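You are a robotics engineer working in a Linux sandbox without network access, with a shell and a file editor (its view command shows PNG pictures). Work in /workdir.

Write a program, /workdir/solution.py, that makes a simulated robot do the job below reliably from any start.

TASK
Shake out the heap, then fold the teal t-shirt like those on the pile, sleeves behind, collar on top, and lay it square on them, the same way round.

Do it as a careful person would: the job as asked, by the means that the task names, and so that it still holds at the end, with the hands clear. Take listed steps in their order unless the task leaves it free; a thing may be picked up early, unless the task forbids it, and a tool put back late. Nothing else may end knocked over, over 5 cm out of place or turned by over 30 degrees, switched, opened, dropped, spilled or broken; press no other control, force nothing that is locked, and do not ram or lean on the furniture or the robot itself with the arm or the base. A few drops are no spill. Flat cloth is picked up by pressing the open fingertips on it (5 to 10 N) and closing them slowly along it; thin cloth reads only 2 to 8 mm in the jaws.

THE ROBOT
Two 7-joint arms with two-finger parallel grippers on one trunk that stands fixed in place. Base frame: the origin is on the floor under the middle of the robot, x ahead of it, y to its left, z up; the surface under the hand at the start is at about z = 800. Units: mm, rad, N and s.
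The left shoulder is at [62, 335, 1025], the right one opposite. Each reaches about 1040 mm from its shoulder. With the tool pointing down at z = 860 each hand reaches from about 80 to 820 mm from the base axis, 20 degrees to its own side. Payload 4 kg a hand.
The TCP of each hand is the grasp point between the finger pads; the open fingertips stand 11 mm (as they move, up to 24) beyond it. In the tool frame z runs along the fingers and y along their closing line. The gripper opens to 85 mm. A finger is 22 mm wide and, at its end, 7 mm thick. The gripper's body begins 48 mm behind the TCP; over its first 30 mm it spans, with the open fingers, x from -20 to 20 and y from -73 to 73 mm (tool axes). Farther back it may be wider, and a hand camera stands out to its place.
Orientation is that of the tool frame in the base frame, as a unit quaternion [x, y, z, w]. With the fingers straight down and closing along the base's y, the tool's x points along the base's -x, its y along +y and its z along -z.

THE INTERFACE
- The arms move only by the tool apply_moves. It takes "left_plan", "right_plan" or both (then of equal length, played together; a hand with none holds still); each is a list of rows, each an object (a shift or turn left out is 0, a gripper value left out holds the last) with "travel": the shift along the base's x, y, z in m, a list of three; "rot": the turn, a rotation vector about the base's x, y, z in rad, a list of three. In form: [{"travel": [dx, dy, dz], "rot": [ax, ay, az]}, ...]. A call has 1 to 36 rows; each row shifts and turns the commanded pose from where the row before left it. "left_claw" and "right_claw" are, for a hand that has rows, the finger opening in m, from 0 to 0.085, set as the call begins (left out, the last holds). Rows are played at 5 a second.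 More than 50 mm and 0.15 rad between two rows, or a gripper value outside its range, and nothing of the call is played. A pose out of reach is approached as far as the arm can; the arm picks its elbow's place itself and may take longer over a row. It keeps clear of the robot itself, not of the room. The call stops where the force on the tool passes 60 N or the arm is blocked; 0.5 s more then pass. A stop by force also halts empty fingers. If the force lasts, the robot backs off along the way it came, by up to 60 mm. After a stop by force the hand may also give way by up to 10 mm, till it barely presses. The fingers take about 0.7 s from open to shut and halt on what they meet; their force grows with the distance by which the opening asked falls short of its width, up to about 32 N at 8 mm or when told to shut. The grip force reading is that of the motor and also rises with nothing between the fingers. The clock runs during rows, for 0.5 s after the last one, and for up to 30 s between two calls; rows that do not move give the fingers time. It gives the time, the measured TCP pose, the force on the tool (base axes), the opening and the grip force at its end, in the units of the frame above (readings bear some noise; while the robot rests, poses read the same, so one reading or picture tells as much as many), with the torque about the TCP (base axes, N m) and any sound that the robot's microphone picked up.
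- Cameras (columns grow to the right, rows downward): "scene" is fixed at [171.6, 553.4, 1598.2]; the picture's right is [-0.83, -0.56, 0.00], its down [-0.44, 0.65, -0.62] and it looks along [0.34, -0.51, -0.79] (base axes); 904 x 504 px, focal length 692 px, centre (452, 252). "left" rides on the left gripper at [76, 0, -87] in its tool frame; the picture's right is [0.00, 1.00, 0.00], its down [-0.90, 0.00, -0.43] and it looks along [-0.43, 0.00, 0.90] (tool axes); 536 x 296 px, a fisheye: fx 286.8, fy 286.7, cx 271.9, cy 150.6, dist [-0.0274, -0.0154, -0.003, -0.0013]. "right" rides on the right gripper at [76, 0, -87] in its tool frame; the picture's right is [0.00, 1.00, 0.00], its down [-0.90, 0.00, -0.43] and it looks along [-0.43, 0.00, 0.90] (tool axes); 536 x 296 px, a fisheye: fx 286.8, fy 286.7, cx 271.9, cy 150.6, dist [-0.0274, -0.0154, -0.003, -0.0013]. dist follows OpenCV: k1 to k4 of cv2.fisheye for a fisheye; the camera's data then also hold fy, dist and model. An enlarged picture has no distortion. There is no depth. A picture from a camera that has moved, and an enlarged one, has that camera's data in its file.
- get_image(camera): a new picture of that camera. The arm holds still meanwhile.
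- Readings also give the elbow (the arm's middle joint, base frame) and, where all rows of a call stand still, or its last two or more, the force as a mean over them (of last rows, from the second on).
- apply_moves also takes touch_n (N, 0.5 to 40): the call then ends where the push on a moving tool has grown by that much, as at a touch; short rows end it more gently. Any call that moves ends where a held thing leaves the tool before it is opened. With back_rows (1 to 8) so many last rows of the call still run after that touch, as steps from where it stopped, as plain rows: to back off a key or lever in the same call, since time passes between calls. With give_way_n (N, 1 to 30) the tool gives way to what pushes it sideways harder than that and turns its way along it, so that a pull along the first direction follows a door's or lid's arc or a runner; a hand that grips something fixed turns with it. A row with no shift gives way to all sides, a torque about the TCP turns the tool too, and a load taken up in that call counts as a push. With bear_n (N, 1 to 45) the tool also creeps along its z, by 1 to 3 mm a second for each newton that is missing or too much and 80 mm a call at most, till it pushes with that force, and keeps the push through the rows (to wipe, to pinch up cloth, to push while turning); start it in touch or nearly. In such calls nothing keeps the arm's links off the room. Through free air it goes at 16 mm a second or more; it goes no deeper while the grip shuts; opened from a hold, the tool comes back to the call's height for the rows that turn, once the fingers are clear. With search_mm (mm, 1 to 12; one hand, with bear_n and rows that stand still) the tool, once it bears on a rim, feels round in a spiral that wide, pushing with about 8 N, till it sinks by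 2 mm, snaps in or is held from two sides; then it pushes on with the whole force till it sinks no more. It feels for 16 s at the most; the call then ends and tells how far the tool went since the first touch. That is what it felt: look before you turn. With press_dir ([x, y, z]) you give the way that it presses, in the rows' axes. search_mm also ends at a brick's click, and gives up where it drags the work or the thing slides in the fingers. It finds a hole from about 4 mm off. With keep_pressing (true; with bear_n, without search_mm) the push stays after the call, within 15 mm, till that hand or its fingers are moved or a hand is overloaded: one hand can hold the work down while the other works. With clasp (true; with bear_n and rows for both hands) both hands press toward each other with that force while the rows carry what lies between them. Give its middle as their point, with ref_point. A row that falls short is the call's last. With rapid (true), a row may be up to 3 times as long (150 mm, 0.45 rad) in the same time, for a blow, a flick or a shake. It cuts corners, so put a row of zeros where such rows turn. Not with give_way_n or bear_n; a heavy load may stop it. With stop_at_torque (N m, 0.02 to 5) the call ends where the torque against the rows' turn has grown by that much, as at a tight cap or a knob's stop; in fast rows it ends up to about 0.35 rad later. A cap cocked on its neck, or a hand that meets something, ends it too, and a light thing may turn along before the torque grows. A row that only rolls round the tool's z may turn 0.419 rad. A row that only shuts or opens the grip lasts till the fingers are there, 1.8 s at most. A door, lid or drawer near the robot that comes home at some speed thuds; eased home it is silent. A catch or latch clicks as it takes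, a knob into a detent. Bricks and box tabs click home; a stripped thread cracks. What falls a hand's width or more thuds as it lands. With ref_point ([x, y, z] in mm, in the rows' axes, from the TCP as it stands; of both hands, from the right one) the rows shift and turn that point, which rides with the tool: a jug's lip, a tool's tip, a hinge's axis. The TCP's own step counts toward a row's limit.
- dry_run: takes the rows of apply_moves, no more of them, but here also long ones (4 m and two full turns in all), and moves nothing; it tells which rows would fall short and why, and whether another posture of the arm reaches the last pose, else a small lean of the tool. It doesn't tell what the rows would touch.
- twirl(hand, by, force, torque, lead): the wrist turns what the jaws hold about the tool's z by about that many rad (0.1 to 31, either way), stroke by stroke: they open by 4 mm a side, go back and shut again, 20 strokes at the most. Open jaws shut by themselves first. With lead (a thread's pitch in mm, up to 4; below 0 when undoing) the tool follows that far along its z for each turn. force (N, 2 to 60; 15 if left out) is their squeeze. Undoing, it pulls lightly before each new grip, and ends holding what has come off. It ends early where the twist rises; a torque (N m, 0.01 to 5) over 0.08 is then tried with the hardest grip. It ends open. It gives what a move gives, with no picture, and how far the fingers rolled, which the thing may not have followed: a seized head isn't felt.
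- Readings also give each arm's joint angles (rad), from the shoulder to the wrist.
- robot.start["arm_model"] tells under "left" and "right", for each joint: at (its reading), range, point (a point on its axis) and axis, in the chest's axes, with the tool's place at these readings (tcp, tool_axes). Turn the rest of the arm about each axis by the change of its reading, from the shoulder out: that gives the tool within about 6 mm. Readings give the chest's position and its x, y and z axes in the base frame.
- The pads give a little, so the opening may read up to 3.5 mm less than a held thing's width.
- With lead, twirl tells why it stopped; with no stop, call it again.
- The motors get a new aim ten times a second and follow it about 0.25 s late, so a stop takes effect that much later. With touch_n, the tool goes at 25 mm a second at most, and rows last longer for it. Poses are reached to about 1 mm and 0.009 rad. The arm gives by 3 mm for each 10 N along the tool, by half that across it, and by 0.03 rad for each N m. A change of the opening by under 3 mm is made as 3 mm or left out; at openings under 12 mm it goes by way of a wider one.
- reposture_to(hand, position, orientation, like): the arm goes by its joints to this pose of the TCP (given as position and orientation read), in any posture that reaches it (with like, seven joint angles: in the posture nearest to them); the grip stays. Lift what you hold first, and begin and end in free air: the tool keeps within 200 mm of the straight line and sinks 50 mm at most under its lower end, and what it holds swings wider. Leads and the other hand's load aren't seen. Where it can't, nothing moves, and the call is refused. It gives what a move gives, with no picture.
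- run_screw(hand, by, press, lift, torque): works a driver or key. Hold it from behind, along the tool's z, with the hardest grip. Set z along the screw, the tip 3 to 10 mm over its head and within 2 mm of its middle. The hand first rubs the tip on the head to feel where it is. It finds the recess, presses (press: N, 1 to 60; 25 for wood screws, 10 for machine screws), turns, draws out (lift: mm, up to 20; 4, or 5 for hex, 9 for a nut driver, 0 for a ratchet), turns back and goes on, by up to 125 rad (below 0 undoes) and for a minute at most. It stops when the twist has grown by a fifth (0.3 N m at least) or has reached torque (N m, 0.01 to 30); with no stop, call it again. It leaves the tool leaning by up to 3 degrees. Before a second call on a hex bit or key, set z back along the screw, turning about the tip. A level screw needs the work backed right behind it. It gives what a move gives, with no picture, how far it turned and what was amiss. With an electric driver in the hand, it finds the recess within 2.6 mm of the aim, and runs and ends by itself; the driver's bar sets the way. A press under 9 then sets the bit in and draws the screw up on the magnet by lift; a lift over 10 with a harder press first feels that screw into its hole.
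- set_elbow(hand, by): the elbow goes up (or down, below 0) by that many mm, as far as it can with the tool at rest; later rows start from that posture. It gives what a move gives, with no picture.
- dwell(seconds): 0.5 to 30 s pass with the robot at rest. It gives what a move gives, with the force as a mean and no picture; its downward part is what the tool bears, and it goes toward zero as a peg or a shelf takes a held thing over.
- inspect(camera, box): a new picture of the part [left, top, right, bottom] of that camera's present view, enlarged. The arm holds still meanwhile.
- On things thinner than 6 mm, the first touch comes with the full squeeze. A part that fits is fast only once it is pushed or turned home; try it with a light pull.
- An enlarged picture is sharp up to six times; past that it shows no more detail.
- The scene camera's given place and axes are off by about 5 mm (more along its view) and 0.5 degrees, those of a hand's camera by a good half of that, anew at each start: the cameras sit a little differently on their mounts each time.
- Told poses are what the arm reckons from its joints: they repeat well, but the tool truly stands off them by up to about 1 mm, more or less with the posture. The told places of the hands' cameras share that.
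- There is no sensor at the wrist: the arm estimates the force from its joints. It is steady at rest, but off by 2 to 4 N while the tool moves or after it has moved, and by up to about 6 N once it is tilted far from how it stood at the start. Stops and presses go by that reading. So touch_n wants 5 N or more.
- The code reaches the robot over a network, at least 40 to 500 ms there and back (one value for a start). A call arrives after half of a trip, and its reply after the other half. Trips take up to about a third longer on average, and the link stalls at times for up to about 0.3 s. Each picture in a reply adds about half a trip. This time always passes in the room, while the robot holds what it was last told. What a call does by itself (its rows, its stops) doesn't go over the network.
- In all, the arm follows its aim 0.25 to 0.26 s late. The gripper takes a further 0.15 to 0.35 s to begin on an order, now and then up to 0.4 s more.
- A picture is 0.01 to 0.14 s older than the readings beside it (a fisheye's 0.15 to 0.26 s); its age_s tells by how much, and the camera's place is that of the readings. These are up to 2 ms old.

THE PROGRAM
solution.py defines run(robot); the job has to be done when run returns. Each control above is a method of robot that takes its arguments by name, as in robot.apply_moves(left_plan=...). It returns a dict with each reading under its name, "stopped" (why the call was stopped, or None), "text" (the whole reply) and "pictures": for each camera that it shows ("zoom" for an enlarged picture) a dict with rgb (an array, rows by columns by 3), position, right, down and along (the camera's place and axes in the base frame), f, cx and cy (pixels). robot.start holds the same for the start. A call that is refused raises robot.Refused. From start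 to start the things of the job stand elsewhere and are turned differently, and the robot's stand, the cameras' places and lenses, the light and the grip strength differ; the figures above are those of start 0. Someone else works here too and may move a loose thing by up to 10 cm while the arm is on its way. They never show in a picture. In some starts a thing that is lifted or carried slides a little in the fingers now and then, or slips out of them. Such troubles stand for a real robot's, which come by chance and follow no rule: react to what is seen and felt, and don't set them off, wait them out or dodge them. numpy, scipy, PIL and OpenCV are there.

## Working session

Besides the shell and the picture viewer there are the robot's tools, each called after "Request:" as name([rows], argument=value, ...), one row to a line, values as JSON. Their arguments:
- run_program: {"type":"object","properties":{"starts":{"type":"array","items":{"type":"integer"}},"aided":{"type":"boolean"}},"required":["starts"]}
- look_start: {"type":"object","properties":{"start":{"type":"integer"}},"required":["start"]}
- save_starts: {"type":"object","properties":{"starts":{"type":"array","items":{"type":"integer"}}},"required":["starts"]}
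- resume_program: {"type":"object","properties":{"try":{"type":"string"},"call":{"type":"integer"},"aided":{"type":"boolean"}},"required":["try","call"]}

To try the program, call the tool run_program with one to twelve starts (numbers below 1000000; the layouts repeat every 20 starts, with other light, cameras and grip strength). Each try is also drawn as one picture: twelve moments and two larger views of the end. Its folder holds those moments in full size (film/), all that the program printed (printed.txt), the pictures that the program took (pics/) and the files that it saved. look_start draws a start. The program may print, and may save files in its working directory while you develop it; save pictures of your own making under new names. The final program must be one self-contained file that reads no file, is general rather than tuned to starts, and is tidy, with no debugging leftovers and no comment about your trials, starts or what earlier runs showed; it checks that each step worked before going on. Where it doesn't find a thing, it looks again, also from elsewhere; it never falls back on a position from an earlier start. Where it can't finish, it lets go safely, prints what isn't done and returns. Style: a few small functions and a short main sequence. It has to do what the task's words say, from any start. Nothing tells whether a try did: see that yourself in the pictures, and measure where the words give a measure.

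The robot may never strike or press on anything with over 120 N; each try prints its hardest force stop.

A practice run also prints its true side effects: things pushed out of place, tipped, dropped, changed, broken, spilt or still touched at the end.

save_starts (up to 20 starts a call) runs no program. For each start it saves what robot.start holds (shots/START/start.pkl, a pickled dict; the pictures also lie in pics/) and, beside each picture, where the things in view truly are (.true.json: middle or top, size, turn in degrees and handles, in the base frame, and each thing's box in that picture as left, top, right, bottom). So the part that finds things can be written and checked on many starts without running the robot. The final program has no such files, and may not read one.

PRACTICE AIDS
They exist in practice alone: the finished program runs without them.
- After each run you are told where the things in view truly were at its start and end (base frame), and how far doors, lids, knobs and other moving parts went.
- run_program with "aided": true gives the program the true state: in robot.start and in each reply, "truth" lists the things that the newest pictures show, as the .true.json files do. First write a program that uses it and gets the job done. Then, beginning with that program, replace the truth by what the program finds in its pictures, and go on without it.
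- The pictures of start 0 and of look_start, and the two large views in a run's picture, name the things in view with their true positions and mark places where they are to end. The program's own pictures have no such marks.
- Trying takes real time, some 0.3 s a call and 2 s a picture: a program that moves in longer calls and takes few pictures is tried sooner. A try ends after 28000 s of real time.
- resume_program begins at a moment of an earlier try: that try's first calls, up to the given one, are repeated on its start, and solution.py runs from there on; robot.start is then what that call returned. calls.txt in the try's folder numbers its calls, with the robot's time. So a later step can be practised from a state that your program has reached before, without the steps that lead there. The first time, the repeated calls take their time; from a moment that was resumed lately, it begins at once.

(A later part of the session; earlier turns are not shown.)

```bash
cd /workdir && cat dev/mot.py
```

```text
# ---------------------------------------------------------------- moving
# A hand's pose is (x, y, z of the shut fingertips, lean along x, lean along y, yaw); its place is (x, y, z, yaw).
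# At yaw 0 the camera is on the far side and the fingers close along y.
# A grip is (spot on the table, direction in which the fingers close).
HANDS = ("left", "right")
OTHER = {"left": "right", "right": "left"}
SIDE = {"left": 1, "right": -1}
SHOULDER = {"left": np.array([62.0, 335.0, 1025.0]), "right": np.array([62.0, -335.0, 1025.0])}
LOOKOUT = {"left": np.array([390.0, 230, 1310, 25, 0, 0]), "right": np.array([380.0, -250, 1180, 25, 0, 0])}
STRAIGHT_WRIST = {hand: np.array([440.0, 170 * SIDE[hand], 1030, 34, -15 * SIDE[hand], 0]) for hand in HANDS}
POSTURE = {"left": [0.2, -0.1, -0.2, 1.1, 0.1, 1.7, -0.4], "right": [0.1, -0.3, -0.2, 1.7, 0.1, 1.3, -0.3]}
TIP, WRIST, UPPER_ARM, FOREARM = 23.0, 333.0, 420.0, 314.0
TOOL_PARTS = np.array([(85, 0, -110), (0, 0, -110), (0, 0, -220), (0, 0, -WRIST)])
PART_RADII = np.array([25, 60, 55, 55])
SHELF_X, SHELF_Z = 635.0, 1320.0
SLOW, BRISK, FAST = 28, 45, 110  # mm a row
JAWS = 40  # the opening with which a pinch begins
STILL = {"travel": [0, 0, 0]}


def leaning(lean):
    return Rotation.from_rotvec(np.radians([lean[1], -lean[0], 0]))


def orientation(pose):
    return leaning(pose[3:5]) * Rotation.from_euler("xz", [180, pose[5]], degrees=True)


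def tcp(pose):
    return pose[:3] - TIP * orientation(pose).apply([0, 0, 1])


def raised(pose, by):
    return pose + by * np.eye(len(pose))[2]


def row(a, b):
    return {"travel": ((tcp(b) - tcp(a)) / 1000).tolist(),
            "rot": (orientation(b) * orientation(a).inv()).as_rotvec().tolist()}


def outward(hand, point):
    return bearing(np.asarray(point[:2]) - SHOULDER[hand][:2])


def comfortable(hand, pose):
    """Whether the arm takes this pose well inside its limits and clear of the shelf."""
    turn = orientation(pose)
    along = turn.apply([0, 0, 1])
    arm = pose[:3] - WRIST * along - SHOULDER[hand]
    reach, ahead = np.linalg.norm(arm), heading(outward(hand, pose))
    if not 270 < reach < 695:
        return False
    at_wrist = np.arccos((reach**2 + FOREARM**2 - UPPER_ARM**2) / (2 * reach * FOREARM))
    rise = np.arctan2(arm[2], arm[:2] @ ahead) - at_wrist
    bend = np.arccos(np.r_[np.cos(rise) * ahead, np.sin(rise)] @ along)
    x, _, z = (pose[:3] + turn.apply(TOOL_PARTS)).T + PART_RADII
    return bend < 1.85 and np.all(x - SHELF_X < 3 * np.maximum(SHELF_Z - z, 0))


def tilts(hand, tips, most):
    """Tilts in the order of preference. Of two hands close together the nearer one leans back from the other;
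    of two that are far apart the farther one leans, which lifts its elbow over the other."""
    gap = sum(np.subtract(tip[:2], tips[hand][:2]) for tip in tips.values())
    best = 26 * max(unit(gap)[0] * np.sign(210 - np.linalg.norm(gap)), 0)
    return sorted(range(0, most + 1, 2), key=lambda tilt: abs(tilt - best))


def carrying(hand, places):
    """The pose for places[hand]."""
    *tip, yaw = places[hand]
    for tilt in tilts(hand, places, 90):
        pose = np.r_[tip, tilt * heading(outward(hand, tip)), yaw]
        if comfortable(hand, pose):
            return pose
    raise Trouble(f"the {hand} hand cannot reach {np.round(tip)}")


def pinching(hand, grips, turn=0):
    """The pose with both fingertips on grips[hand], closing as nearly along its direction as the reach allows.

    The yaw leaves the wrist room for the turn that is to follow."""
    spot, across = grips[hand]
    out = outward(hand, spot)
    easy = (out - 40 * SIDE[hand] - turn) / 2
    for share in np.linspace(1, 0, 7):
        toward = out + share * wrap(bearing(across) + 90 - out, 180)
        yaw = easy + wrap(toward - easy, 180)
        for tilt in tilts(hand, {h: grip[0] for h, grip in grips.items()}, 50):
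            heel = 11 * min(tilt / 10, 1) * heading(tilt)
            pose = np.r_[spot + heel[0] * heading(toward), TABLE + heel[1], tilt * heading(toward), yaw]
            if comfortable(hand, pose):
                return pose
    raise Trouble(f"the {hand} hand cannot reach {np.round(spot)}")


class Arms:
    """The two arms, and their newest readings."""

    def __init__(self, robot):
        self.robot, self.now, self.shut = robot, dict(robot.start), set()
        self.yaw = dict.fromkeys(HANDS, 0.0)

    def call(self, name, **args):
        try:
            reply = getattr(self.robot, name)(**args)
        except self.robot.Refused as why:
            raise Trouble(why) from None
        self.now.update(reply)
        if reply.get("stopped") and "touch_n" not in args:
            raise Trouble(reply["stopped"])
        return reply

    def pose(self, hand):
        turn = Rotation.from_quat(self.now[hand + "_orientation"])
        along = turn.apply([0, 0, 1])
        lean = unit(along[:2]) * np.degrees(np.arccos(np.clip(-along[2], -1, 1)))
        yaw = bearing((leaning(lean).inv() * turn).apply([1, 0, 0]))
        return np.r_[self.now[hand + "_position"] + TIP * along, lean, self.yaw[hand] + wrap(yaw - self.yaw[hand])]

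    def place(self, hand):
        return self.pose(hand)[[0, 1, 2, 5]]

    def holds(self, hand, thickness=1.0):
        return hand in self.shut and self.now[hand + "_opening"] > thickness

    def check_hold(self, hands):
        for hand in hands:
            if not self.holds(hand):
                raise Trouble(f"the {hand} hand holds no cloth")

    def play(self, rows, opening=None, **options):
        if opening is not None:
            options.update({hand + "_claw": opening / 1000 for hand in rows})
            self.shut = self.shut - set(rows) if opening else self.shut | set(rows)
        for first in range(0, max(map(len, rows.values())), 36):
            self.call("apply_moves", **{hand + "_plan": rows[hand][first:first + 36] for hand in rows}, **options)

    def stay(self, hands, count=1, opening=None, **options):
        self.play({hand: [STILL] * count for hand in hands}, opening, **options)

    def move(self, paths, step=BRISK, opening=None):
        """Go through the given poses, all hands in time with each other."""
        swing = 7.5 * max(step / BRISK, 1)
        track = [np.array([self.pose(hand) for hand in paths])]
        for goal in np.stack(list(paths.values()), 1):
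            shift, turn = (np.linalg.norm(part, axis=1).max() for part in np.hsplit(goal - track[-1], 2))
            track += list(np.linspace(track[-1], goal, int(max(shift / step, turn / swing)) + 2)[1:])
        rows = {hand: list(map(row, poses, poses[1:])) for hand, poses in zip(paths, np.stack(track, 1))}
        self.yaw.update({hand: (self.yaw[hand] + path[-1][5]) / 2 for hand, path in paths.items()})
        self.play(rows, opening, rapid=step > BRISK)
        self.yaw.update({hand: self.pose(hand)[5] for hand in paths})
        for hand, path in paths.items():
            if np.abs(self.pose(hand) - path[-1]).max() > 15:
                raise Trouble(f"the {hand} hand fell short")

    def route(self, paths, step):
        """Poses, about a step apart, along straight legs through the given places."""
        places = [np.array([self.place(hand) for hand in paths])]
        for goal in np.stack(list(paths.values()), 1):
            count = np.linalg.norm((goal - places[-1])[:, :3], axis=1).max() / (0.95 * step)
            places += list(np.linspace(places[-1], goal, int(count) + 2)[1:])
        return {hand: [carrying(hand, dict(zip(paths, both))) for both in places[1:]] for hand in paths}

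    def travel(self, paths, step=BRISK):
        self.move(self.route(paths, step), step)

    def carry(self, paths, step=BRISK):
        self.travel(paths, step)
        self.check_hold(paths)

    def reach(self, poses, opening=None):
        """Take empty hands to the given poses."""
        paths = self.route({hand: [pose[[0, 1, 2, 5]]] for hand, pose in poses.items()}, FAST)
        self.move({hand: path[:-1] + [poses[hand]] for hand, path in paths.items()}, FAST, opening)

    def press(self, rows, force, opening=None):
        self.play(rows, opening, bear_n=force, press_dir=[0, 0, -1])

    def close(self, hands, force=7):
        self.press({hand: [STILL] for hand in hands}, force, 0)
        self.check_hold(hands)

    def pinch(self, grips, turn=0, above=7, opening=JAWS, force=7):
        """Press the open fingertips on the cloth, from that far above the table, and close them."""
        poses = {hand: pinching(hand, grips, turn) for hand in grips}
        self.reach({hand: raised(pose, 90) for hand, pose in poses.items()}, opening)
        self.move({hand: [raised(pose, above + 18), raised(pose, above)] for hand, pose in poses.items()})
        self.press({hand: [STILL] * (5 + above // 5) for hand in grips}, force)
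        self.close(grips, force)

    def grab(self, hand, spot):
        """Pinch cloth that lies at an unknown height."""
        self.reach({hand: raised(pinching(hand, {hand: (spot, (0, 1))}), 160)}, JAWS)
        self.move({hand: [raised(self.pose(hand), -60)]})
        self.play({hand: [{"travel": [0, 0, -0.005]}] * 19}, touch_n=6)
        self.press({hand: [STILL] * 6}, 7)
        self.close([hand])

    def let_go(self, hands, opening=36):
        self.stay(hands, 1, opening)
        self.travel({hand: [raised(self.place(hand), 70 * (self.place(hand)[2] < 1000))] for hand in hands})

    def shake(self, hands):
        jolt = [{"travel": [0, 0, dz]} for dz in (-0.11, 0, 0.11, 0)]
        self.play({hand: jolt * 2 for hand in hands}, rapid=True)
        self.check_hold(hands)

    def reposture(self, hand, poses):
        with suppress(Trouble):
            for pose in poses:
                self.call("reposture_to", hand=hand, position=tcp(pose).tolist(),
                          orientation=orientation(pose).as_quat().tolist(), like=POSTURE[hand])
                self.yaw[hand] = 0.0

    def unwind(self):
        """Bring an arm that is not at its lookout in the usual posture there by its joints."""
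        for hand in ("right", "left"):
            for way in ([LOOKOUT[hand]], [STRAIGHT_WRIST[hand], LOOKOUT[hand]]):
                twist = np.abs(np.subtract(self.now[hand + "_joint angles"], POSTURE[hand])).max()
                if twist > 1.0 or np.abs(self.pose(hand) - LOOKOUT[hand]).max() > 15:
                    self.reposture(hand, way)

    def withdraw(self):
        with suppress(Trouble):
            self.reach(LOOKOUT, 85)
        self.unwind()

    def picture(self, hand, box=(68, 0, 468, 296)):
        self.call("dwell", seconds=0.5)
        return self.call("inspect", camera=hand, box=list(box))["pictures"]["zoom"]


def slant(left, right):
    """The turn of the line between the hands: 0 with the left one on the left, 90 with it nearer than the other."""
    return wrap(bearing(left - right) - 90)


def between(arms):
    """Middle, length and slant of the line between the hands."""
    left, right = arms.pose("left")[:3], arms.pose("right")[:3]
    return (left + right) / 2, np.linalg.norm(left - right), slant(left, right)


def carry_pair(arms, span, stations, step=BRISK):
    """Carry with both hands through stations (x, y, z, slant). The grips turn with the line between them."""
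    middle, _, turn = between(arms)
    track = [np.r_[middle, turn]]
    for station in stations:
        track += list(np.linspace(track[-1], station, int(abs(station[3] - track[-1][3]) / 15) + 2)[1:])
    arms.carry({hand: [np.r_[(x, y) + turned((0, SIDE[hand] * span / 2), to), z, arms.pose(hand)[5] + to - turn]
                       for x, y, z, to in track[1:]] for hand in HANDS}, step)
```

```bash
cd /workdir && cat dev/job.py
```

```text
# ---------------------------------------------------------------- where to take hold
MIDDLE, RIGHT_END = 230.0, -40.0  # y of the middle and of the right end of the free part of the table
BITE = 28


def edge_grip(shirt, near, inward, bite=BITE):
    """A grip with one finger on the table and the other that far in on the cloth."""
    return shirt.nearest(near) + (bite - JAWS / 2) * inward, inward


def corner_grip(shirt, corner):
    around = shirt.points[np.linalg.norm(shirt.points - corner, axis=1) < 50]
    return edge_grip(shirt, corner, unit(around.mean(0) - corner))


def nearer_hand(spot):
    return "left" if spot[1] > MIDDLE else "right"


def within_reach(grips):
    with suppress(Trouble):
        return all(pinching(hand, grips)[1] > RIGHT_END for hand in grips)
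    return False


def suits_both(pair):
    return abs(slant(pair[0][0], pair[1][0])) < 108 and within_reach(dict(zip(HANDS, pair)))


def end_grip(shirt, hand, origin):
    """A grip on the point farthest from the origin that the hand reaches."""
    for corner in shirt.edge[np.argsort(-np.linalg.norm(shirt.edge - origin, axis=1))][::3]:
        grips = {hand: corner_grip(shirt, corner)}
        if within_reach(grips):
            return grips
    raise Trouble("the shirt is out of reach")


def lands_on_face(shirt, pair):
    """Whether the shirt, lifted by these grips and laid down away from the robot, will lie on its face."""
    (left, _), (right, _) = pair
    return (turned(left - right, -90) @ (shirt.middle - left) > 0) == shirt.face_up


def hem_grips(shirt, pose):
    """Grips (left, right) on the corners of the hem, if both lie bare."""
    corners = np.multiply(HEM_CORNER, [(1, 1), (1, -1)])
    if not all(bare(pose, corner + (20, 0)) for corner in corners):
        return None
    pair = [corner_grip(shirt, shirt.tip(on_table(pose, corner))) for corner in corners]
    return max(filter(suits_both, (pair, pair[::-1])), key=lambda p: lands_on_face(shirt, p), default=None)


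def shoulder_grips(shirt, pose):
    """Grips (left, right) on the shoulders, where they lie bare, and the span of cloth between them."""
    pair, span = [], -0.8 * BITE
    for side in (-1, 1):
        inward = unit((-1, -0.45 * side))
        outs = sorted(range(95, 220, 10), key=lambda out: abs(out - 163))
        spots = [np.array([np.interp(out, HALF[:3, 1], HALF[:3, 0]), side * out]) for out in outs]
        spots = [spot for spot in spots if bare(pose, spot) and bare(pose, spot + BITE * inward)
                 and (len(pose) == 3 or crease_distance(pose, spot) < 0)]
        if not spots:
            return None
        pair.append(edge_grip(shirt, on_table(pose, spots[0]), turned(inward, pose[2])))
        span += abs(spots[0][1])
    return (pair, span) if span > 230 and suits_both(pair) else None


def sleeve_grip(shirt, pose, which):
    """A grip on the tip of a sleeve: 0 is the one nearer to the crease, 1 the other."""
    tips = sorted(np.multiply(SLEEVE_TIP, [(1, 1), (1, -1)]), key=lambda tip: abs(crease_distance(pose, tip)))
    grip = corner_grip(shirt, shirt.tip(on_table(pose, tips[which])))
    grips = {nearer_hand(grip[0]): grip}
    return grips if within_reach(grips) else None


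def lower_grips(shirt, pose, station, inside=BITE - JAWS / 2):
    """Grips on the lower corners of a shirt whose sides are folded in, the far one first."""
    along, across = to_shirt(pose, shirt.points).T
    outs = [side * (shirt.half_width(pose, side, station) - 20) for side in (1, -1)]
    return [(on_table(pose, (along[abs(across - out) < 6].min() + inside, out)), heading(pose[2])) for out in outs]


# ---------------------------------------------------------------- shaking out
PARK = {"left": (270, 540, 1100, 0), "right": (400, -250, 1150, 0)}
DIAGONAL = 445  # a shirt held by a sleeve and the opposite corner of the hem spans more than this


def look(arms):
    """The shirt as the nearer hand's camera shows it, or else the scene camera."""
    arms.withdraw()
    for hand in HANDS:
        with suppress(Trouble):
            shirt = Shirt(arms.picture(hand))
            if hand == "right" or shirt.middle[1] > 0:
                return shirt
    return Shirt(arms.call("get_image", camera="scene")["pictures"]["scene"])


def park(arms, hand):
    arms.travel({hand: [PARK[hand]]}, FAST)


def hang_and_drag(arms, hand, depth=530):
    """Shake the shirt by the one point that the hand holds, and draw it out on the table towards that hand's side."""
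    def at(out, up):
        return 480, MIDDLE + SIDE[hand] * out, TABLE + up, 0

    x, y, z, yaw = arms.place(hand)
    arms.carry({hand: [(min(x, 560), (y + MIDDLE) / 2, max(z, 1100), yaw / 2), at(-130, 600)]}, 90)
    arms.shake([hand])
    arms.carry({hand: [at(280 - depth, depth), at(300 - depth / 2, 0.54 * depth), at(310, 75)]}, 70)


def hoist(arms, span):
    (x, y, z), _, turn = between(arms)
    carry_pair(arms, span, [(x + (470 - x) / 4, y + (MIDDLE - y) / 4, z + 110, turn),
                            (470, MIDDLE, 1130, turn / 2), (440, MIDDLE, 1300, 0)], 80)


def stretch(arms):
    """Draw the hands apart till the cloth between them is taut; gives the span to carry it with."""
    count = int(np.clip((520 - between(arms)[1]) / 20, 1, 9))
    arms.play({hand: [{"travel": [0, 0.01 * SIDE[hand], 0]}] * count for hand in HANDS}, touch_n=5)
    return between(arms)[1] - 12


def shake_and_lay(arms, depth):
    """Shake what both hands hold and lay it down away from the robot. It hangs down by about that depth."""
    hoist(arms, between(arms)[1])
    span = stretch(arms)
    log("STRETCHED", round(span + 12))
    carry_pair(arms, span, [(430, MIDDLE, 1300, 0)])
    arms.shake(HANDS)
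    near, far = 530 - 0.62 * depth, 590 + 0.35 * depth
    carry_pair(arms, span, [(near + share * (far - near), MIDDLE, TABLE + 12 + height * depth, 0)
                            for share, height in ((0, 0.95), (0.35, 0.55), (0.7, 0.2), (1, 0))])
    arms.let_go(HANDS)


def hand_over(arms, hand, depth=530):
    """Hang the shirt by what the hand holds and take its lowest end with the other hand."""
    other = OTHER[hand]
    if other in arms.shut:
        arms.let_go([other])
    park(arms, other)
    hang_and_drag(arms, hand, depth)
    arms.reach({other: np.array([390.0, MIDDLE + SIDE[other] * 150, 1250, 25, 0, 0])}, 85)
    arms.pinch(end_grip(Shirt(arms.picture(other)), other, arms.pose(hand)[:2]))
    log("SPAN", round(between(arms)[1]), arms.now[other + "_opening"])


def shake_out(arms, shirt):
    """Pass the shirt from hand to hand till two far corners are held, and lay it down by them."""
    hand = nearer_hand(shirt.core)
    park(arms, OTHER[hand])
    arms.grab(hand, shirt.core)
    log("OP shake_out", hand, arms.now[hand + "_opening"])
    hand_over(arms, hand, 400)
    hand_over(arms, OTHER[hand])
    if between(arms)[1] < DIAGONAL:
        hand_over(arms, hand)
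    shake_and_lay(arms, 320)


def shake_by_sleeve(arms, grips):
    hand, = grips
    park(arms, OTHER[hand])
    arms.pinch(grips)
    log("OP sleeve", hand, np.round(grips[hand][0]), arms.now[hand + "_opening"])
    hand_over(arms, hand)
    shake_and_lay(arms, 320)


def pinch_pair(arms, pair, goal):
    """Pinch with both hands, ready to turn to the goal's slant."""
    arms.pinch(dict(zip(HANDS, pair)), turn=goal - slant(pair[0][0], pair[1][0]))


def spread(arms, pair, span):
    """Shake the shirt by its shoulders and lay it flat, the same side up, with the collar to the right."""
    pinch_pair(arms, pair, 90)
    log("OP spread", round(span), arms.now["left_opening"], arms.now["right_opening"])
    hoist(arms, span)
    arms.shake(HANDS)
    carry_pair(arms, span, [(490, 310, 1240, 45), (525, 420, 1170, 90)], 60)
    carry_pair(arms, span, [(525, 240, 960, 90), (525, 110, 840, 90), (525, 60, 808, 90)])
    arms.let_go(HANDS, JAWS)


def improve(arms, shirt, pose, done):
    """Do what brings the shirt nearer to lying flat; gives the steps done since it was last shaken out anew."""
    if shirt.overlap(pose) < 0.87 and shirt.area > 60000:
        pose = shirt.fit_creased()
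        log("CREASED", round(shirt.overlap(pose), 3), np.round(pose))
    fit = shirt.overlap(pose)
    known = fit > (0.9 if len(pose) > 3 else 0.87)
    hem = known and done.count("hem") < 2 and hem_grips(shirt, pose)
    shoulders = known and done.count("spread") < 4 and shoulder_grips(shirt, pose)
    sleeve = len(pose) > 3 and fit > 0.82 and done.count("sleeve") < 2 and sleeve_grip(shirt, pose, done.count("sleeve"))
    if hem and (not shoulders or shirt.face_up and lands_on_face(shirt, hem)):
        log("OP hem", np.round([g[0] for g in hem]).tolist())
        pinch_pair(arms, hem, 0)
        shake_and_lay(arms, 450)
        return done + ["hem"]
    if shoulders:
        spread(arms, *shoulders)
        return done + ["spread"]
    if sleeve:
        shake_by_sleeve(arms, sleeve)
        return done + ["sleeve"]
    shake_out(arms, shirt)
    return []


def lay_flat(arms):
    """Work on the shirt till it lies flat on its face with the collar to the right."""
    done = []
    for _ in range(12):
        shirt = look(arms)
        pose = shirt.fit_flat()
        log("FIT", int(shirt.area), shirt.face_up, round(shirt.overlap(pose), 3), np.round(pose))
        smooth = shirt.overlap(pose) > 0.948 - 0.014 * done[-3:].count("spread")
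        if smooth and not shirt.face_up and abs(wrap(pose[2] + 90)) < 8:
            return shirt, pose
        done = improve(arms, shirt, pose, done)
    raise Trouble("the shirt does not lie flat")


# ---------------------------------------------------------------- folding
FOLDED = np.array([232.0, 184.0])
UPPER, LOWER = -115, -350  # stations along the shirt: at the sleeves and near the hem
HEM_GOAL = -84  # the station to which the hem is carried


def fold_over(arms, direction, lengths, rise, height):
    """Take each grip by its length along the direction, in an arc, and let go."""
    def arc(length, angle):
        return np.r_[direction * length * (1 - np.cos(angle)) / 2,
                     rise * angle / np.pi + height * length / 2 * np.sin(angle), 0]

    arms.travel({hand: [arms.place(hand) + arc(length, angle) for angle in np.linspace(0, np.pi, 9)[1:]]
                 for hand, length in lengths.items()})
    arms.let_go(HANDS, 28)


def fold_side(arms, shirt, pose, side, creases):
    """Fold one side, with its sleeve, onto the back; the crease lies that far out at the sleeve and at the hem."""
    inward = turned((0, -side), pose[2])
    grips = {"right": edge_grip(shirt, on_table(pose, (-112, side * 238)), inward),
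             "left": edge_grip(shirt, on_table(pose, (-385, side * 157)), inward, 24)}
    arms.pinch(grips)
    lengths = {hand: 2 * (side * to_shirt(pose, arms.pose(hand)[:2])[1] - crease) - 32
               for hand, crease in zip(grips, creases)}
    log("FOLD", side, np.round(creases), np.round(list(lengths.values())), arms.now["left_opening"], arms.now["right_opening"])
    fold_over(arms, inward, lengths, 10, 0.7)


def fold_sides(arms, shirt, pose):
    half = FOLDED[1] / 2
    fold_side(arms, shirt, pose, 1, (half, half))
    shirt = look(arms)
    close_view(arms)
    pose = shirt.polish(np.r_[pose, pose[2] + 90, half])
    log("FIRST", round(shirt.overlap(pose), 3), np.round(pose))
    if shirt.overlap(pose) < 0.9:
        raise Trouble("the first side is not folded in")
    pose = pose[:3]
    creases = [FOLDED[1] - shirt.half_width(pose, 1, station) for station in (UPPER, LOWER)]
    fold_side(arms, shirt, pose, -1, np.clip(creases, half - 10, half + 10))
    shirt = look(arms)
    close_view(arms)
    pose = shirt.squared(pose, (UPPER, LOWER))
    log("STRIP", np.round(pose), np.round(shirt.size(pose[2])), round(shirt.area / np.prod(shirt.size(pose[2])), 3))
    if not shirt.is_box(pose[2], (432, FOLDED[1] + 8), (30, 24)):
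        raise Trouble("the second side is not folded in")
    return shirt, pose


def fold_hem(arms, shirt, pose):
    arms.pinch(dict(zip(HANDS, lower_grips(shirt, pose, LOWER))))
    lengths = {hand: HEM_GOAL - to_shirt(pose, arms.pose(hand)[:2])[0] for hand in HANDS}
    log("HEM", np.round(list(lengths.values())), arms.now["left_opening"], arms.now["right_opening"])
    fold_over(arms, heading(pose[2]), lengths, 16, 0.65)
    shirt = look(arms)
    close_view(arms)
    pose = shirt.squared(pose, (-70, -160))
    log("BUNDLE", np.round(pose), np.round(shirt.size(pose[2])), round(shirt.area / np.prod(shirt.size(pose[2])), 3))
    if not shirt.is_box(pose[2], FOLDED + (0, 10), 24):
        raise Trouble("the hem is not folded up")
    return shirt, pose


# ---------------------------------------------------------------- stacking
TUFT = 18  # how much cloth a pinch takes in


def find_pile(arms):
    """The pile's top shirt, from two places."""
    for middle in (-250, -150, -350):
        pics = []
        for y in (middle + 70, middle - 70):
            arms.reach({"right": np.r_[LOOKOUT["right"][0], y, LOOKOUT["right"][2:]]}, 85)
            pics.append(arms.picture("right"))
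        with suppress(Trouble):
            low, high = (see_pile(pics[0], z).sun[1] - see_pile(pics[1], z).sun[1] for z in (TABLE, TABLE + 50))
            views = [see_pile(pic, TABLE + 50 * low / (low - high)) for pic in pics]
            return Pile(*(np.mean(values, 0) for values in zip(*views)))
    raise Trouble("the pile is not in view")


def pick_up(arms, shirt, pose):
    """Lift the folded shirt by the corners of its fold, where the outer layer encloses all others."""
    pair = lower_grips(shirt, pose, -170, P["bite"] - P["opening"] / 2)[::-1]
    arms.pinch(dict(zip(HANDS, pair)), above=22, opening=P["opening"], force=P["force"])
    log("PICK", arms.now["left_opening"], arms.now["right_opening"], np.round([g[0] for g in pair]).tolist())
    (x, y, z), span, turn = between(arms)
    carry_pair(arms, span, [(x, y - 45, z + 110, turn), (x - 20, y - 130, z + 215, turn), (x - 40, y - 160, z + 310, turn)])
    log("LIFTED", arms.now["left_opening"], arms.now["right_opening"])
    debug_view(arms)
    return span


def lay_on_pile(arms, pile, length, span):
    """Touch the collar down at the far edge of the pile and draw the shirt over it towards the robot."""
    def at(ahead, up):
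        return *(pile.middle + turned((ahead, 0), pile.turn)), pile.top + up, pile.turn

    start, end = length / 2 + 20, TUFT - length / 2
    carry_pair(arms, span, [(470, 0, pile.top + length + 70, pile.turn), at(start, length + 50)])
    carry_pair(arms, span, [at(start + share * (end - start), 22 + height * (length - 22))
                            for share, height in ((0, 1), (0.35, 0.76), (0.7, 0.43), (0.92, 0.14), (1, 0))], SLOW)
    arms.stay(HANDS, 1, 32)
    if P["wipe"]:
        arms.move({hand: [arms.pose(hand) - np.r_[P["wipe"] * heading(pile.turn), 0, 0, 0, 0]] for hand in HANDS}, 12)
    arms.let_go(HANDS, 32)


def check_pile(arms, pile):
    """Make sure that the shirt lies smooth and square on the pile, face up and the same way round."""
    arms.reach({"left": LOOKOUT["left"], "right": np.r_[pile.middle - (40, 0), LOOKOUT["right"][2:]]}, 85)
    shirt = Shirt(arms.picture("right", (148, 0, 388, 240)), pile.top + 22)
    edge = turned(shirt.edge - pile.middle, -pile.turn)
    overhang = np.array([edge.max(0), -edge.min(0)]) - pile.size / 2
    log("CHECK", np.round(overhang).tolist(), np.round(shirt.size(pile.turn)), round(shirt.area / np.prod(shirt.size(pile.turn)), 3), shirt.shadows, shirt.face_up and np.round(shirt.sun - pile.sun))
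    if abs(overhang).max() > 22 or not shirt.is_box(pile.turn, pile.size, 25):
        raise Trouble("the shirt is not square on the pile")
    if not shirt.face_up or np.linalg.norm(shirt.sun - pile.sun) > 25 or shirt.shadows > 1000:
        raise Trouble("the shirt does not lie smooth on the pile")


def put_down(arms):
    """Empty the hands over the table, whatever has gone wrong."""
    laden = [hand for hand in HANDS if arms.holds(hand) and arms.pose(hand)[2] > TABLE + 30]
    with suppress(Trouble):
        for hand in laden[-1:]:
            arms.let_go([OTHER[hand]])
            park(arms, OTHER[hand])
            hang_and_drag(arms, hand)
    with suppress(Trouble):
        arms.let_go(HANDS)


def fold_and_stack(arms):
    shirt, pose = lay_flat(arms)
    close_view(arms)
    shirt, pose = fold_sides(arms, shirt, pose)
    shirt, pose = fold_hem(arms, shirt, pose)
    pile = find_pile(arms)
    log("PILE", [np.round(v, 1).tolist() for v in pile])
    lay_on_pile(arms, pile, shirt.size(pose[2])[0], pick_up(arms, shirt, pose))
    check_pile(arms, pile)


def run(robot):
    arms = Arms(robot)
    arms.unwind()
    for _ in range(10):
        try:
            fold_and_stack(arms)
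            print("The teal shirt lies folded on the pile.")
            return
        except Trouble as why:
            print(f"Trouble: {why}.")
            log("TROUBLE", round(arms.now["time"]), why)
            put_down(arms)
        if arms.now["time"] > 1400:
            break
    print("Not done: the teal shirt does not lie neatly folded on the pile.")
```

```bash
cd /workdir && cat dev/vis.py
```

```text
"""Shake out the teal t-shirt, fold it like those on the pile and lay it on them. Units: mm and degrees."""
from collections import namedtuple
from contextlib import suppress

import cv2
import numpy as np
from scipy import ndimage, optimize
from scipy.spatial.transform import Rotation


class Trouble(Exception):
    """A step did not work."""


# ---------------------------------------------------------------- geometry
def unit(v):
    return np.asarray(v, float) / (np.linalg.norm(v) + 1e-9)


def heading(deg):
    return np.array([np.cos(np.radians(deg)), np.sin(np.radians(deg))])


def bearing(v):
    return float(np.degrees(np.arctan2(v[1], v[0])))


def wrap(deg, period=360):
    return (deg + period / 2) % period - period / 2


def turned(points, deg):
    c, s = heading(deg)
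    return np.asarray(points, float) @ np.array([[c, s], [-s, c]])


def clip(polygon, side):
    """The part of a polygon where side (a value for each corner) is not negative."""
    out = []
    for i in range(len(polygon)):
        if (side[i - 1] < 0) != (side[i] < 0):
            out.append(polygon[i - 1] + (polygon[i] - polygon[i - 1]) * side[i - 1] / (side[i - 1] - side[i]))
        if side[i] >= 0:
            out.append(polygon[i])
    return np.array(out).reshape(-1, 2)


# ---------------------------------------------------------------- the shirt's shape
# In the shirt's own axes x runs from the hem to the top of the collar, where it is 0.
# A pose is (x, y of the chest, heading of the collar); with a crease, its normal's heading and its distance follow.
NECK, SHOULDER_SEAM, SLEEVE_TIP, HEM_CORNER = (0, 53), (-42, 138), (-95, 245), (-422, 157)
HALF = np.array([NECK, SHOULDER_SEAM, SLEEVE_TIP, (-180, 198), (-170, 161), HEM_CORNER], float)
OUTLINE = np.vstack([[(-18, 0)], HALF, HALF[::-1] * (1, -1)])
CHEST = np.array([-100.0, 0.0])


def crease_distance(pose, points):
    """How far points of the shirt lie beyond its crease."""
    return turned(points - CHEST, pose[2]) @ heading(pose[3]) - pose[4]


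def on_table(pose, points):
    """Where points of the shirt lie."""
    where = turned(points - CHEST, pose[2]) + pose[:2]
    if len(pose) == 3:
        return where
    return where - 2 * np.multiply.outer(np.maximum(crease_distance(pose, points), 0), heading(pose[3]))


def to_shirt(pose, points):
    return turned(points - pose[:2], -pose[2]) + CHEST


def layers(pose):
    """The outline on the table and, with a crease, that of the part which is folded over."""
    if len(pose) == 3:
        return [on_table(pose, OUTLINE)]
    return [on_table(pose, clip(OUTLINE, side * crease_distance(pose, OUTLINE))) for side in (-1, 1)]


def bare(pose, point):
    """Whether a point of the shirt lies well clear of what is folded over or under."""
    if len(pose) == 3:
        return True
    other = layers(pose)[int(crease_distance(pose, point) < 0)].astype(np.float32)
    return len(other) < 3 or cv2.pointPolygonTest(other, on_table(pose, point).tolist(), True) < -12


# ---------------------------------------------------------------- seeing
TABLE = 800.0
PX = 2.0
GRID = np.stack(np.meshgrid(np.arange(180, 960, PX), np.arange(-560, 660, PX), indexing="ij"), -1)
Pile = namedtuple("Pile", "middle turn size sun top")


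def top_view(pic, z):
    """Hue, saturation and brightness at the points of GRID, for things that lie at height z."""
    ray = np.dstack([GRID, np.full(GRID.shape[:2], z)]) - pic["position"]
    depth = np.maximum(ray @ pic["along"], 1.0)
    u = pic["cx"] + pic["f"] * (ray @ pic["right"]) / depth
    v = pic["cy"] + pic["f"] * (ray @ pic["down"]) / depth
    view = cv2.remap(pic["rgb"], u.astype(np.float32) - 0.5, v.astype(np.float32) - 0.5, cv2.INTER_LINEAR)
    return np.moveaxis(cv2.cvtColor(view, cv2.COLOR_RGB2HSV).astype(int), -1, 0)


def area(mask):
    return mask.sum() * PX**2


def biggest(mask):
    labels, count = ndimage.label(mask)
    return labels == 1 + np.argmax(np.bincount(labels.ravel())[1:]) if count else mask


def blob(mask, gap):
    """The biggest patch of a mask, without specks, holes and gaps up to that width."""
    for operation, size in ((cv2.MORPH_OPEN, 6), (cv2.MORPH_CLOSE, gap)):
        disc = cv2.getStructuringElement(cv2.MORPH_ELLIPSE, (int(size / PX) | 1,) * 2)
        mask = cv2.morphologyEx(mask.astype(np.uint8), operation, disc)
    return ndimage.binary_fill_holes(biggest(mask > 0))


def rim(mask):
    contour = max(cv2.findContours(mask.astype(np.uint8), cv2.RETR_EXTERNAL, cv2.CHAIN_APPROX_NONE)[0], key=len)
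    return GRID[contour[:, 0, 1], contour[:, 0, 0]]


def printed_sun(mask, hue, sat):
    """The yellow disc that a shirt has on its chest."""
    return biggest(ndimage.binary_erosion(mask, iterations=2) & (hue > 15) & (hue < 40) & (sat > 120))


def paint(polygons, shape, origin, px):
    canvas = np.zeros(shape, np.uint8)
    for polygon in polygons:
        if len(polygon) > 2:
            cv2.fillPoly(canvas, [np.round((polygon - origin)[:, ::-1] / px * 16).astype(np.int32)], 1, shift=4)
    return canvas


class Shirt:
    """What a picture shows of the teal shirt, and how well an outline lies on it."""
    PX, SIZE = 4.0, (220, 220)

    def __init__(self, pic, z=TABLE + 5):
        hue, sat, val = top_view(pic, z)
        mask = blob((hue > 62) & (hue < 101) & (sat > 60) & (val > 18), 10)
        if area(mask) < 8000:
            raise Trouble("the shirt is not in view")
        sun, depth = printed_sun(mask, hue, sat), ndimage.distance_transform_edt(mask) * PX
        self.points, self.edge, self.area = GRID[mask], rim(mask), area(mask)
        self.middle, self.core = self.points.mean(0), GRID.reshape(-1, 2)[depth.argmax()]
        self.face_up = area(sun) > 250
        self.sun = GRID[sun].mean(0) if self.face_up else None
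        self.shadows = area((depth > 10) & (val < 0.5 * np.median(val[mask])))
        self.origin = self.middle - self.PX * self.SIZE[0] / 2
        self.seen = self.paint([self.edge])

    def paint(self, polygons):
        return paint(polygons, self.SIZE, self.origin, self.PX)

    def overlap(self, pose):
        model = self.paint(layers(pose))
        return np.count_nonzero(model & self.seen) / np.count_nonzero(model | self.seen)

    def polish(self, pose):
        simplex = np.vstack([pose, pose + np.diag([15, 15, 6, 6, 15][:len(pose)])])
        return optimize.minimize(lambda p: -self.overlap(p), pose, method="Nelder-Mead",
                                 options=dict(initial_simplex=simplex, xatol=0.5, fatol=1e-3)).x

    def best_of(self, guesses, count):
        return max((self.polish(pose) for pose in sorted(guesses, key=self.overlap)[-count:]), key=self.overlap)

    def fit_flat(self):
        return self.best_of([np.r_[self.middle + 90 * heading(turn), turn] for turn in range(0, 360, 10)], 3)

    def fit_creased(self):
        """Try each long side as the crease: mirrored there, the shirt must show its whole outline."""
        hull = cv2.approxPolyDP(cv2.convexHull(self.edge.astype(np.float32)), 14, True)[:, 0].astype(float)
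        guesses = []
        for a, b in sorted(zip(hull, np.roll(hull, 1, 0)), key=lambda side: -np.linalg.norm(side[0] - side[1]))[:3]:
            normal = unit(turned(b - a, 90))
            normal *= np.sign((a - self.middle) @ normal)
            opened = self.paint([self.edge, self.edge - 2 * np.outer((self.edge - a) @ normal, normal)])
            for turn in range(0, 360, 10):
                outline = turned(OUTLINE - CHEST, turn)
                low, shape = outline.min(0), tuple((np.ptp(outline, axis=0) / self.PX + 2).astype(int))
                match = cv2.matchTemplate(opened, paint([outline], shape, low, self.PX), cv2.TM_CCORR)
                chest = self.origin + self.PX * np.array(np.unravel_index(match.argmax(), match.shape)) - low
                guesses.append(np.r_[chest, turn, bearing(normal), abs((a - chest) @ normal)])
        return self.best_of(guesses, 7)

    def nearest(self, point):
        return self.edge[np.argmin(np.linalg.norm(self.edge - point, axis=1))]

    def tip(self, where):
        """The point of the edge that stands out most near that place."""
        near = self.edge[np.linalg.norm(self.edge - self.nearest(where), axis=1) < 45]
        return near[np.argmax(near @ unit(where - self.middle))]

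    def half_width(self, pose, side, station):
        """How far the edge lies from the middle line, on one side and at one station along the shirt."""
        along, across = to_shirt(pose, self.points).T
        return np.median([np.max(side * across[abs(along - station - d) < 5], initial=0) for d in range(-40, 41, 10)])

    def squared(self, pose, stations):
        """The pose moved onto the middle line and the top end of a shirt whose sides are folded in."""
        off = [(self.half_width(pose, 1, s) - self.half_width(pose, -1, s)) / 2 for s in stations]
        slope, offset = np.polyfit(stations, off, 1)
        pose = np.r_[on_table(pose, (CHEST[0], offset + slope * CHEST[0])), pose[2] + np.degrees(np.arctan(slope))]
        return np.r_[pose[:2] + to_shirt(pose, self.edge)[:, 0].max() * heading(pose[2]), pose[2]]

    def size(self, turn):
        return np.ptp(turned(self.edge, -turn), axis=0)

    def is_box(self, turn, size, slack):
        """Whether the shirt fills a rectangle of about that size."""
        return np.all(abs(self.size(turn) - size) < slack) and self.area > 0.82 * np.prod(self.size(turn))


def see_pile(pic, z):
    """The top shirt of the pile, taken to lie at height z."""
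    hue, sat, val = top_view(pic, z)
    face = blob(((hue < 7) | (hue > 168)) & (sat > 110) & (val > 40) & (GRID[..., 0] > 290), 14)
    sun = printed_sun(face, hue, sat)
    lettering = ndimage.binary_erosion(face, iterations=3) & (sat < 100)
    if area(face) < 20000 or area(sun) < 250 or area(lettering) < 100:
        raise Trouble("the pile is not in view")
    middle, size, turn = cv2.minAreaRect(rim(face).astype(np.float32))
    if size[0] < size[1]:
        size, turn = size[::-1], turn + 90
    if (GRID[sun].mean(0) - GRID[lettering].mean(0)) @ heading(turn) < 0:
        turn += 180
    return Pile(np.array(middle), wrap(turn), np.array(size) + 10, GRID[sun].mean(0), z)
```

Request:
run_program(starts=[5,1,3], aided=true)

```text
start 5: the program ran to its end; ended at 76 s after 26 calls; force stops 0; side effects: none; picture: runs/013_start5/film.png
truly, at the start (base frame, mm): teal t-shirt middle [484.0, 141.0, 832.0], its own corners (two of the hem, then the upper outer ends) [[563.0, 146.0, 801.0], [491.0, 137.0, 801.0], [435.0, 239.0, 801.0], [539.0, 64.0, 801.0]], the middle of its top edge [400.0, 163.0, 805.0], 20% lying open; folded red t-shirt middle [450.0, -218.0, 837.0], turned -92.0 degrees; folded blue t-shirt middle [451.0, -225.0, 816.0], turned -93.0 degrees; shirt board middle [450.0, -221.0, 803.0], turned -93.0 degrees
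truly, at the end (base frame, mm): teal t-shirt middle [484.0, 141.0, 832.0], its own corners (two of the hem, then the upper outer ends) [[563.0, 146.0, 801.0], [491.0, 137.0, 801.0], [435.0, 239.0, 801.0], [539.0, 64.0, 801.0]], the middle of its top edge [400.0, 163.0, 805.0], 20% lying open; folded red t-shirt middle [450.0, -218.0, 837.0], turned -92.0 degrees; folded blue t-shirt middle [451.0, -225.0, 816.0], turned -93.0 degrees; shirt board middle [450.0, -221.0, 803.0], turned -93.0 degrees

start 1: the program ran to its end; ended at 97 s after 28 calls; force stops 0; side effects: none; picture: runs/013_start1/film.png
truly, at the start (base frame, mm): teal t-shirt middle [484.0, 141.0, 832.0], its own corners (two of the hem, then the upper outer ends) [[563.0, 146.0, 801.0], [491.0, 137.0, 801.0], [435.0, 239.0, 801.0], [539.0, 64.0, 801.0]], the middle of its top edge [400.0, 163.0, 805.0], 20% lying open; folded red t-shirt middle [455.0, -168.0, 837.0], turned -83.0 degrees; folded blue t-shirt middle [459.0, -168.0, 816.0], turned -84.0 degrees; shirt board middle [455.0, -171.0, 803.0], turned -83.0 degrees
truly, at the end (base frame, mm): teal t-shirt middle [484.0, 141.0, 832.0], its own corners (two of the hem, then the upper outer ends) [[563.0, 146.0, 801.0], [491.0, 137.0, 801.0], [435.0, 239.0, 801.0], [539.0, 64.0, 801.0]], the middle of its top edge [400.0, 163.0, 805.0], 20% lying open; folded red t-shirt middle [455.0, -168.0, 837.0], turned -83.0 degrees; folded blue t-shirt middle [459.0, -168.0, 816.0], turned -84.0 degrees; shirt board middle [455.0, -171.0, 803.0], turned -83.0 degrees

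start 3: the program ran to its end; ended at 115 s after 21 calls; force stops 0; side effects: none; picture: runs/013_start3/film.png
truly, at the start (base frame, mm): teal t-shirt middle [484.0, 141.0, 832.0], its own corners (two of the hem, then the upper outer ends) [[563.0, 145.0, 801.0], [491.0, 137.0, 801.0], [435.0, 239.0, 801.0], [539.0, 64.0, 801.0]], the middle of its top edge [400.0, 163.0, 805.0], 20% lying open; folded red t-shirt middle [458.0, -216.0, 837.0], turned -93.0 degrees; folded blue t-shirt middle [459.0, -223.0, 816.0], turned -94.0 degrees; shirt board middle [458.0, -218.0, 803.0], turned -93.0 degrees
truly, at the end (base frame, mm): teal t-shirt middle [484.0, 141.0, 832.0], its own corners (two of the hem, then the upper outer ends) [[563.0, 145.0, 801.0], [491.0, 137.0, 801.0], [435.0, 239.0, 801.0], [539.0, 64.0, 801.0]], the middle of its top edge [400.0, 163.0, 805.0], 20% lying open; folded red t-shirt middle [458.0, -216.0, 837.0], turned -93.0 degrees; folded blue t-shirt middle [459.0, -223.0, 816.0], turned -94.0 degrees; shirt board middle [458.0, -218.0, 803.0], turned -93.0 degrees
```

```bash
cd /workdir && grep '^@\|REFUSED' runs/013_start*/log.txt | cut -c1-420
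```

```text
runs/013_start1/log.txt:@ poses [[719.0, 382.0, 805.0, 18.0, -18.0, -45.0], [439.0, 426.0, 806.0, 23.0, 23.0, 45.0]]
runs/013_start1/log.txt:@ dry every row is in reach
runs/013_start1/log.txt:@ hem ok [-0.1, 0.0, 0.1, 1.0, -0.0, 1.8, -0.8] [0.4, 0.4, -0.9, 0.7, 0.5, 1.6, 1.5]
runs/013_start1/log.txt:@ poses [[697.0, 413.0, 805.0, 18.0, -18.0, -45.0], [402.0, 417.0, 805.0, 20.0, 20.0, 45.0]]
runs/013_start1/log.txt:@ dry every row is in reach
runs/013_start1/log.txt:@ hem ok [0.0, 0.0, 0.2, 1.0, -0.0, 1.8, -0.7] [0.3, 0.4, -1.2, 0.7, 0.7, 1.7, 1.3]
runs/013_start1/log.txt:@ poses [[726.0, 402.0, 805.0, 16.0, -20.0, -51.0], [437.0, 436.0, 806.0, 26.0, 22.0, 40.0]]
runs/013_start1/log.txt:@ dry every row is in reach
runs/013_start1/log.txt:@ hem ok [0.0, 0.0, 0.2, 1.0, -0.0, 1.8, -0.7] [0.3, 0.5, -1.3, 0.7, 0.8, 1.7, 1.2]
runs/013_start1/log.txt:@ poses [[362.0, 54.0, 800.0, 0.0, -0.0, -24.0], [686.0, 59.0, 805.0, 24.0, 11.0, 24.0]]
runs/013_start1/log.txt:@ dry every row is in reach
runs/013_start1/log.txt:@ dry every row is in reach
runs/013_start1/log.txt:@ spread ok [0.5, 0.4, -0.3, 1.7, 0.1, 1.1, -0.4] [0.5, 0.8, -0.1, 1.1, 0.1, 0.8, -0.2]
runs/013_start1/log.txt:@ poses [[710.0, 432.0, 803.0, 18.0, 4.0, -169.0], [470.0, 200.0, 800.0, 0.0, 0.0, -107.0]]
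runs/013_start1/log.txt:@ dry every row is in reach
runs/013_start1/log.txt:@ dry every row is in reach
runs/013_start1/log.txt:@ spread ok [0.1, 0.5, -1.0, 1.7, 0.5, 1.2, -0.6] [0.6, 0.7, 0.0, 1.2, -0.0, 0.8, -0.0]
runs/013_start3/log.txt:@ straight [0.2, -0.2, -0.2, 2.2, -0.2, 0.5, -0.2] [0.1, -0.3, -0.2, 1.7, 0.1, 1.3, -0.3]
runs/013_start3/log.txt:@ flip ok [1.5, 1.0, 2.4, 2.2, 1.9, -1.6, -2.1] [0.1, -0.3, -0.2, 1.7, 0.1, 1.3, -0.3]
runs/013_start3/log.txt:@ reach ok [1.7, 0.5, 2.4, 1.1, 2.5, -1.9, -2.8] [0.1, -0.3, -0.2, 1.7, 0.1, 1.3, -0.3]
runs/013_start3/log.txt:REFUSED reposture_to it found no way there; nothing moved
runs/013_start3/log.txt:REFUSED reposture_to it found no way there; nothing moved
runs/013_start3/log.txt:@ unwind ok [1.7, 0.5, 2.4, 1.1, 2.5, -1.9, -2.8] [0.1, -0.3, -0.2, 1.7, 0.1, 1.3, -0.3]
runs/013_start3/log.txt:@ straight [1.8, 0.7, 2.3, 2.2, 2.0, -1.2, -2.3] [0.1, -0.3, -0.2, 1.7, 0.1, 1.3, -0.3]
runs/013_start3/log.txt:@ flip ok [-0.4, -0.2, -0.7, 2.2, 2.7, -0.5, -3.0] [0.1, -0.3, -0.2, 1.7, 0.1, 1.3, -0.3]
runs/013_start3/log.txt:@ reach ok [-1.2, -0.3, -0.9, 1.1, 2.7, -1.8, -3.0] [0.1, -0.3, -0.2, 1.7, 0.1, 1.3, -0.3]
runs/013_start3/log.txt:REFUSED reposture_to it found no way there; nothing moved
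runs/013_start3/log.txt:@ unwind ok [0.2, -0.1, -0.2, 1.1, 0.1, 1.7, -0.4] [0.1, -0.3, -0.2, 1.7, 0.1, 1.3, -0.3]
runs/013_start3/log.txt:@ straight [0.2, -0.1, -0.2, 1.1, 0.1, 1.7, -0.4] [0.1, -0.2, -0.2, 2.2, -0.2, 0.4, -0.2]
runs/013_start3/log.txt:@ flip ok [0.2, -0.1, -0.2, 1.1, 0.1, 1.7, -0.4] [-1.0, 0.7, -2.1, 2.2, -1.9, -1.0, 1.6]
runs/013_start3/log.txt:@ reach ok [0.2, -0.1, -0.2, 1.1, 0.1, 1.7, -0.4] [-1.2, 0.5, -2.4, 1.7, -2.4, -1.7, 2.1]
runs/013_start3/log.txt:@ unwind ok [0.2, -0.1, -0.2, 1.1, 0.1, 1.7, -0.4] [0.1, -0.3, -0.2, 1.7, 0.1, 1.3, -0.3]
runs/013_start3/log.txt:@ straight [0.2, -0.1, -0.2, 1.1, 0.1, 1.7, -0.4] [0.1, -0.2, -0.3, 2.2, -0.2, 0.5, -0.2]
runs/013_start3/log.txt:@ flip ok [0.2, -0.1, -0.2, 1.1, 0.1, 1.7, -0.4] [0.8, -0.2, 0.4, 2.2, -3.0, -0.4, 2.6]
runs/013_start3/log.txt:@ reach ok [0.2, -0.1, -0.2, 1.1, 0.2, 1.7, -0.4] [1.7, -0.5, 0.6, 1.7, -2.5, -1.6, 2.2]
runs/013_start3/log.txt:@ unwind ok [0.2, -0.1, -0.2, 1.1, 0.1, 1.7, -0.4] [0.1, -0.3, -0.2, 1.7, 0.1, 1.3, -0.3]
runs/013_start5/log.txt:@ poses [[461.0, 250.0, 805.0, 26.0, -1.0, -3.0], [610.0, 243.0, 806.0, 34.0, -2.0, -3.0]]
runs/013_start5/log.txt:@ E(526, 247) TROUBLE the right hand fell short [0.1, 0.1, -0.1, 2.2, 0.2, 0.4, -0.4] [1.0, 1.0, -0.0, 0.6, 0.4, 1.2, -1.1]
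runs/013_start5/log.txt:@ poses [[429.0, 236.0, 804.0, 22.0, -2.0, -5.0], [579.0, 223.0, 804.0, 24.0, -2.0, -5.0]]
runs/013_start5/log.txt:@ dry every row is in reach
runs/013_start5/log.txt:@ E(494, 230) ok [1.0, 0.8, -0.3, 0.7, 0.2, 1.5, 0.2] [-0.1, 0.1, 0.2, 1.8, -0.0, 1.2, -1.1]
runs/013_start5/log.txt:@ poses [[475.0, 223.0, 805.0, 26.0, 1.0, 2.0], [625.0, 228.0, 805.0, 28.0, 1.0, 2.0]]
runs/013_start5/log.txt:@ dry every row is in reach
runs/013_start5/log.txt:@ E(540, 225) ok [1.0, 0.8, -0.1, 0.8, 0.1, 1.5, 0.7] [0.0, -0.0, 0.2, 2.0, -0.0, 1.1, -1.6]
runs/013_start5/log.txt:@ poses [[446.0, 263.0, 804.0, 22.0, -3.0, -7.0], [593.0, 245.0, 806.0, 36.0, -4.0, -7.0]]
runs/013_start5/log.txt:@ E(510, 255) TROUBLE the right hand fell short [0.5, 0.0, 0.3, 2.2, 0.0, 0.5, -0.1] [1.0, 1.0, 0.1, 0.6, 0.3, 1.3, -1.1]
```

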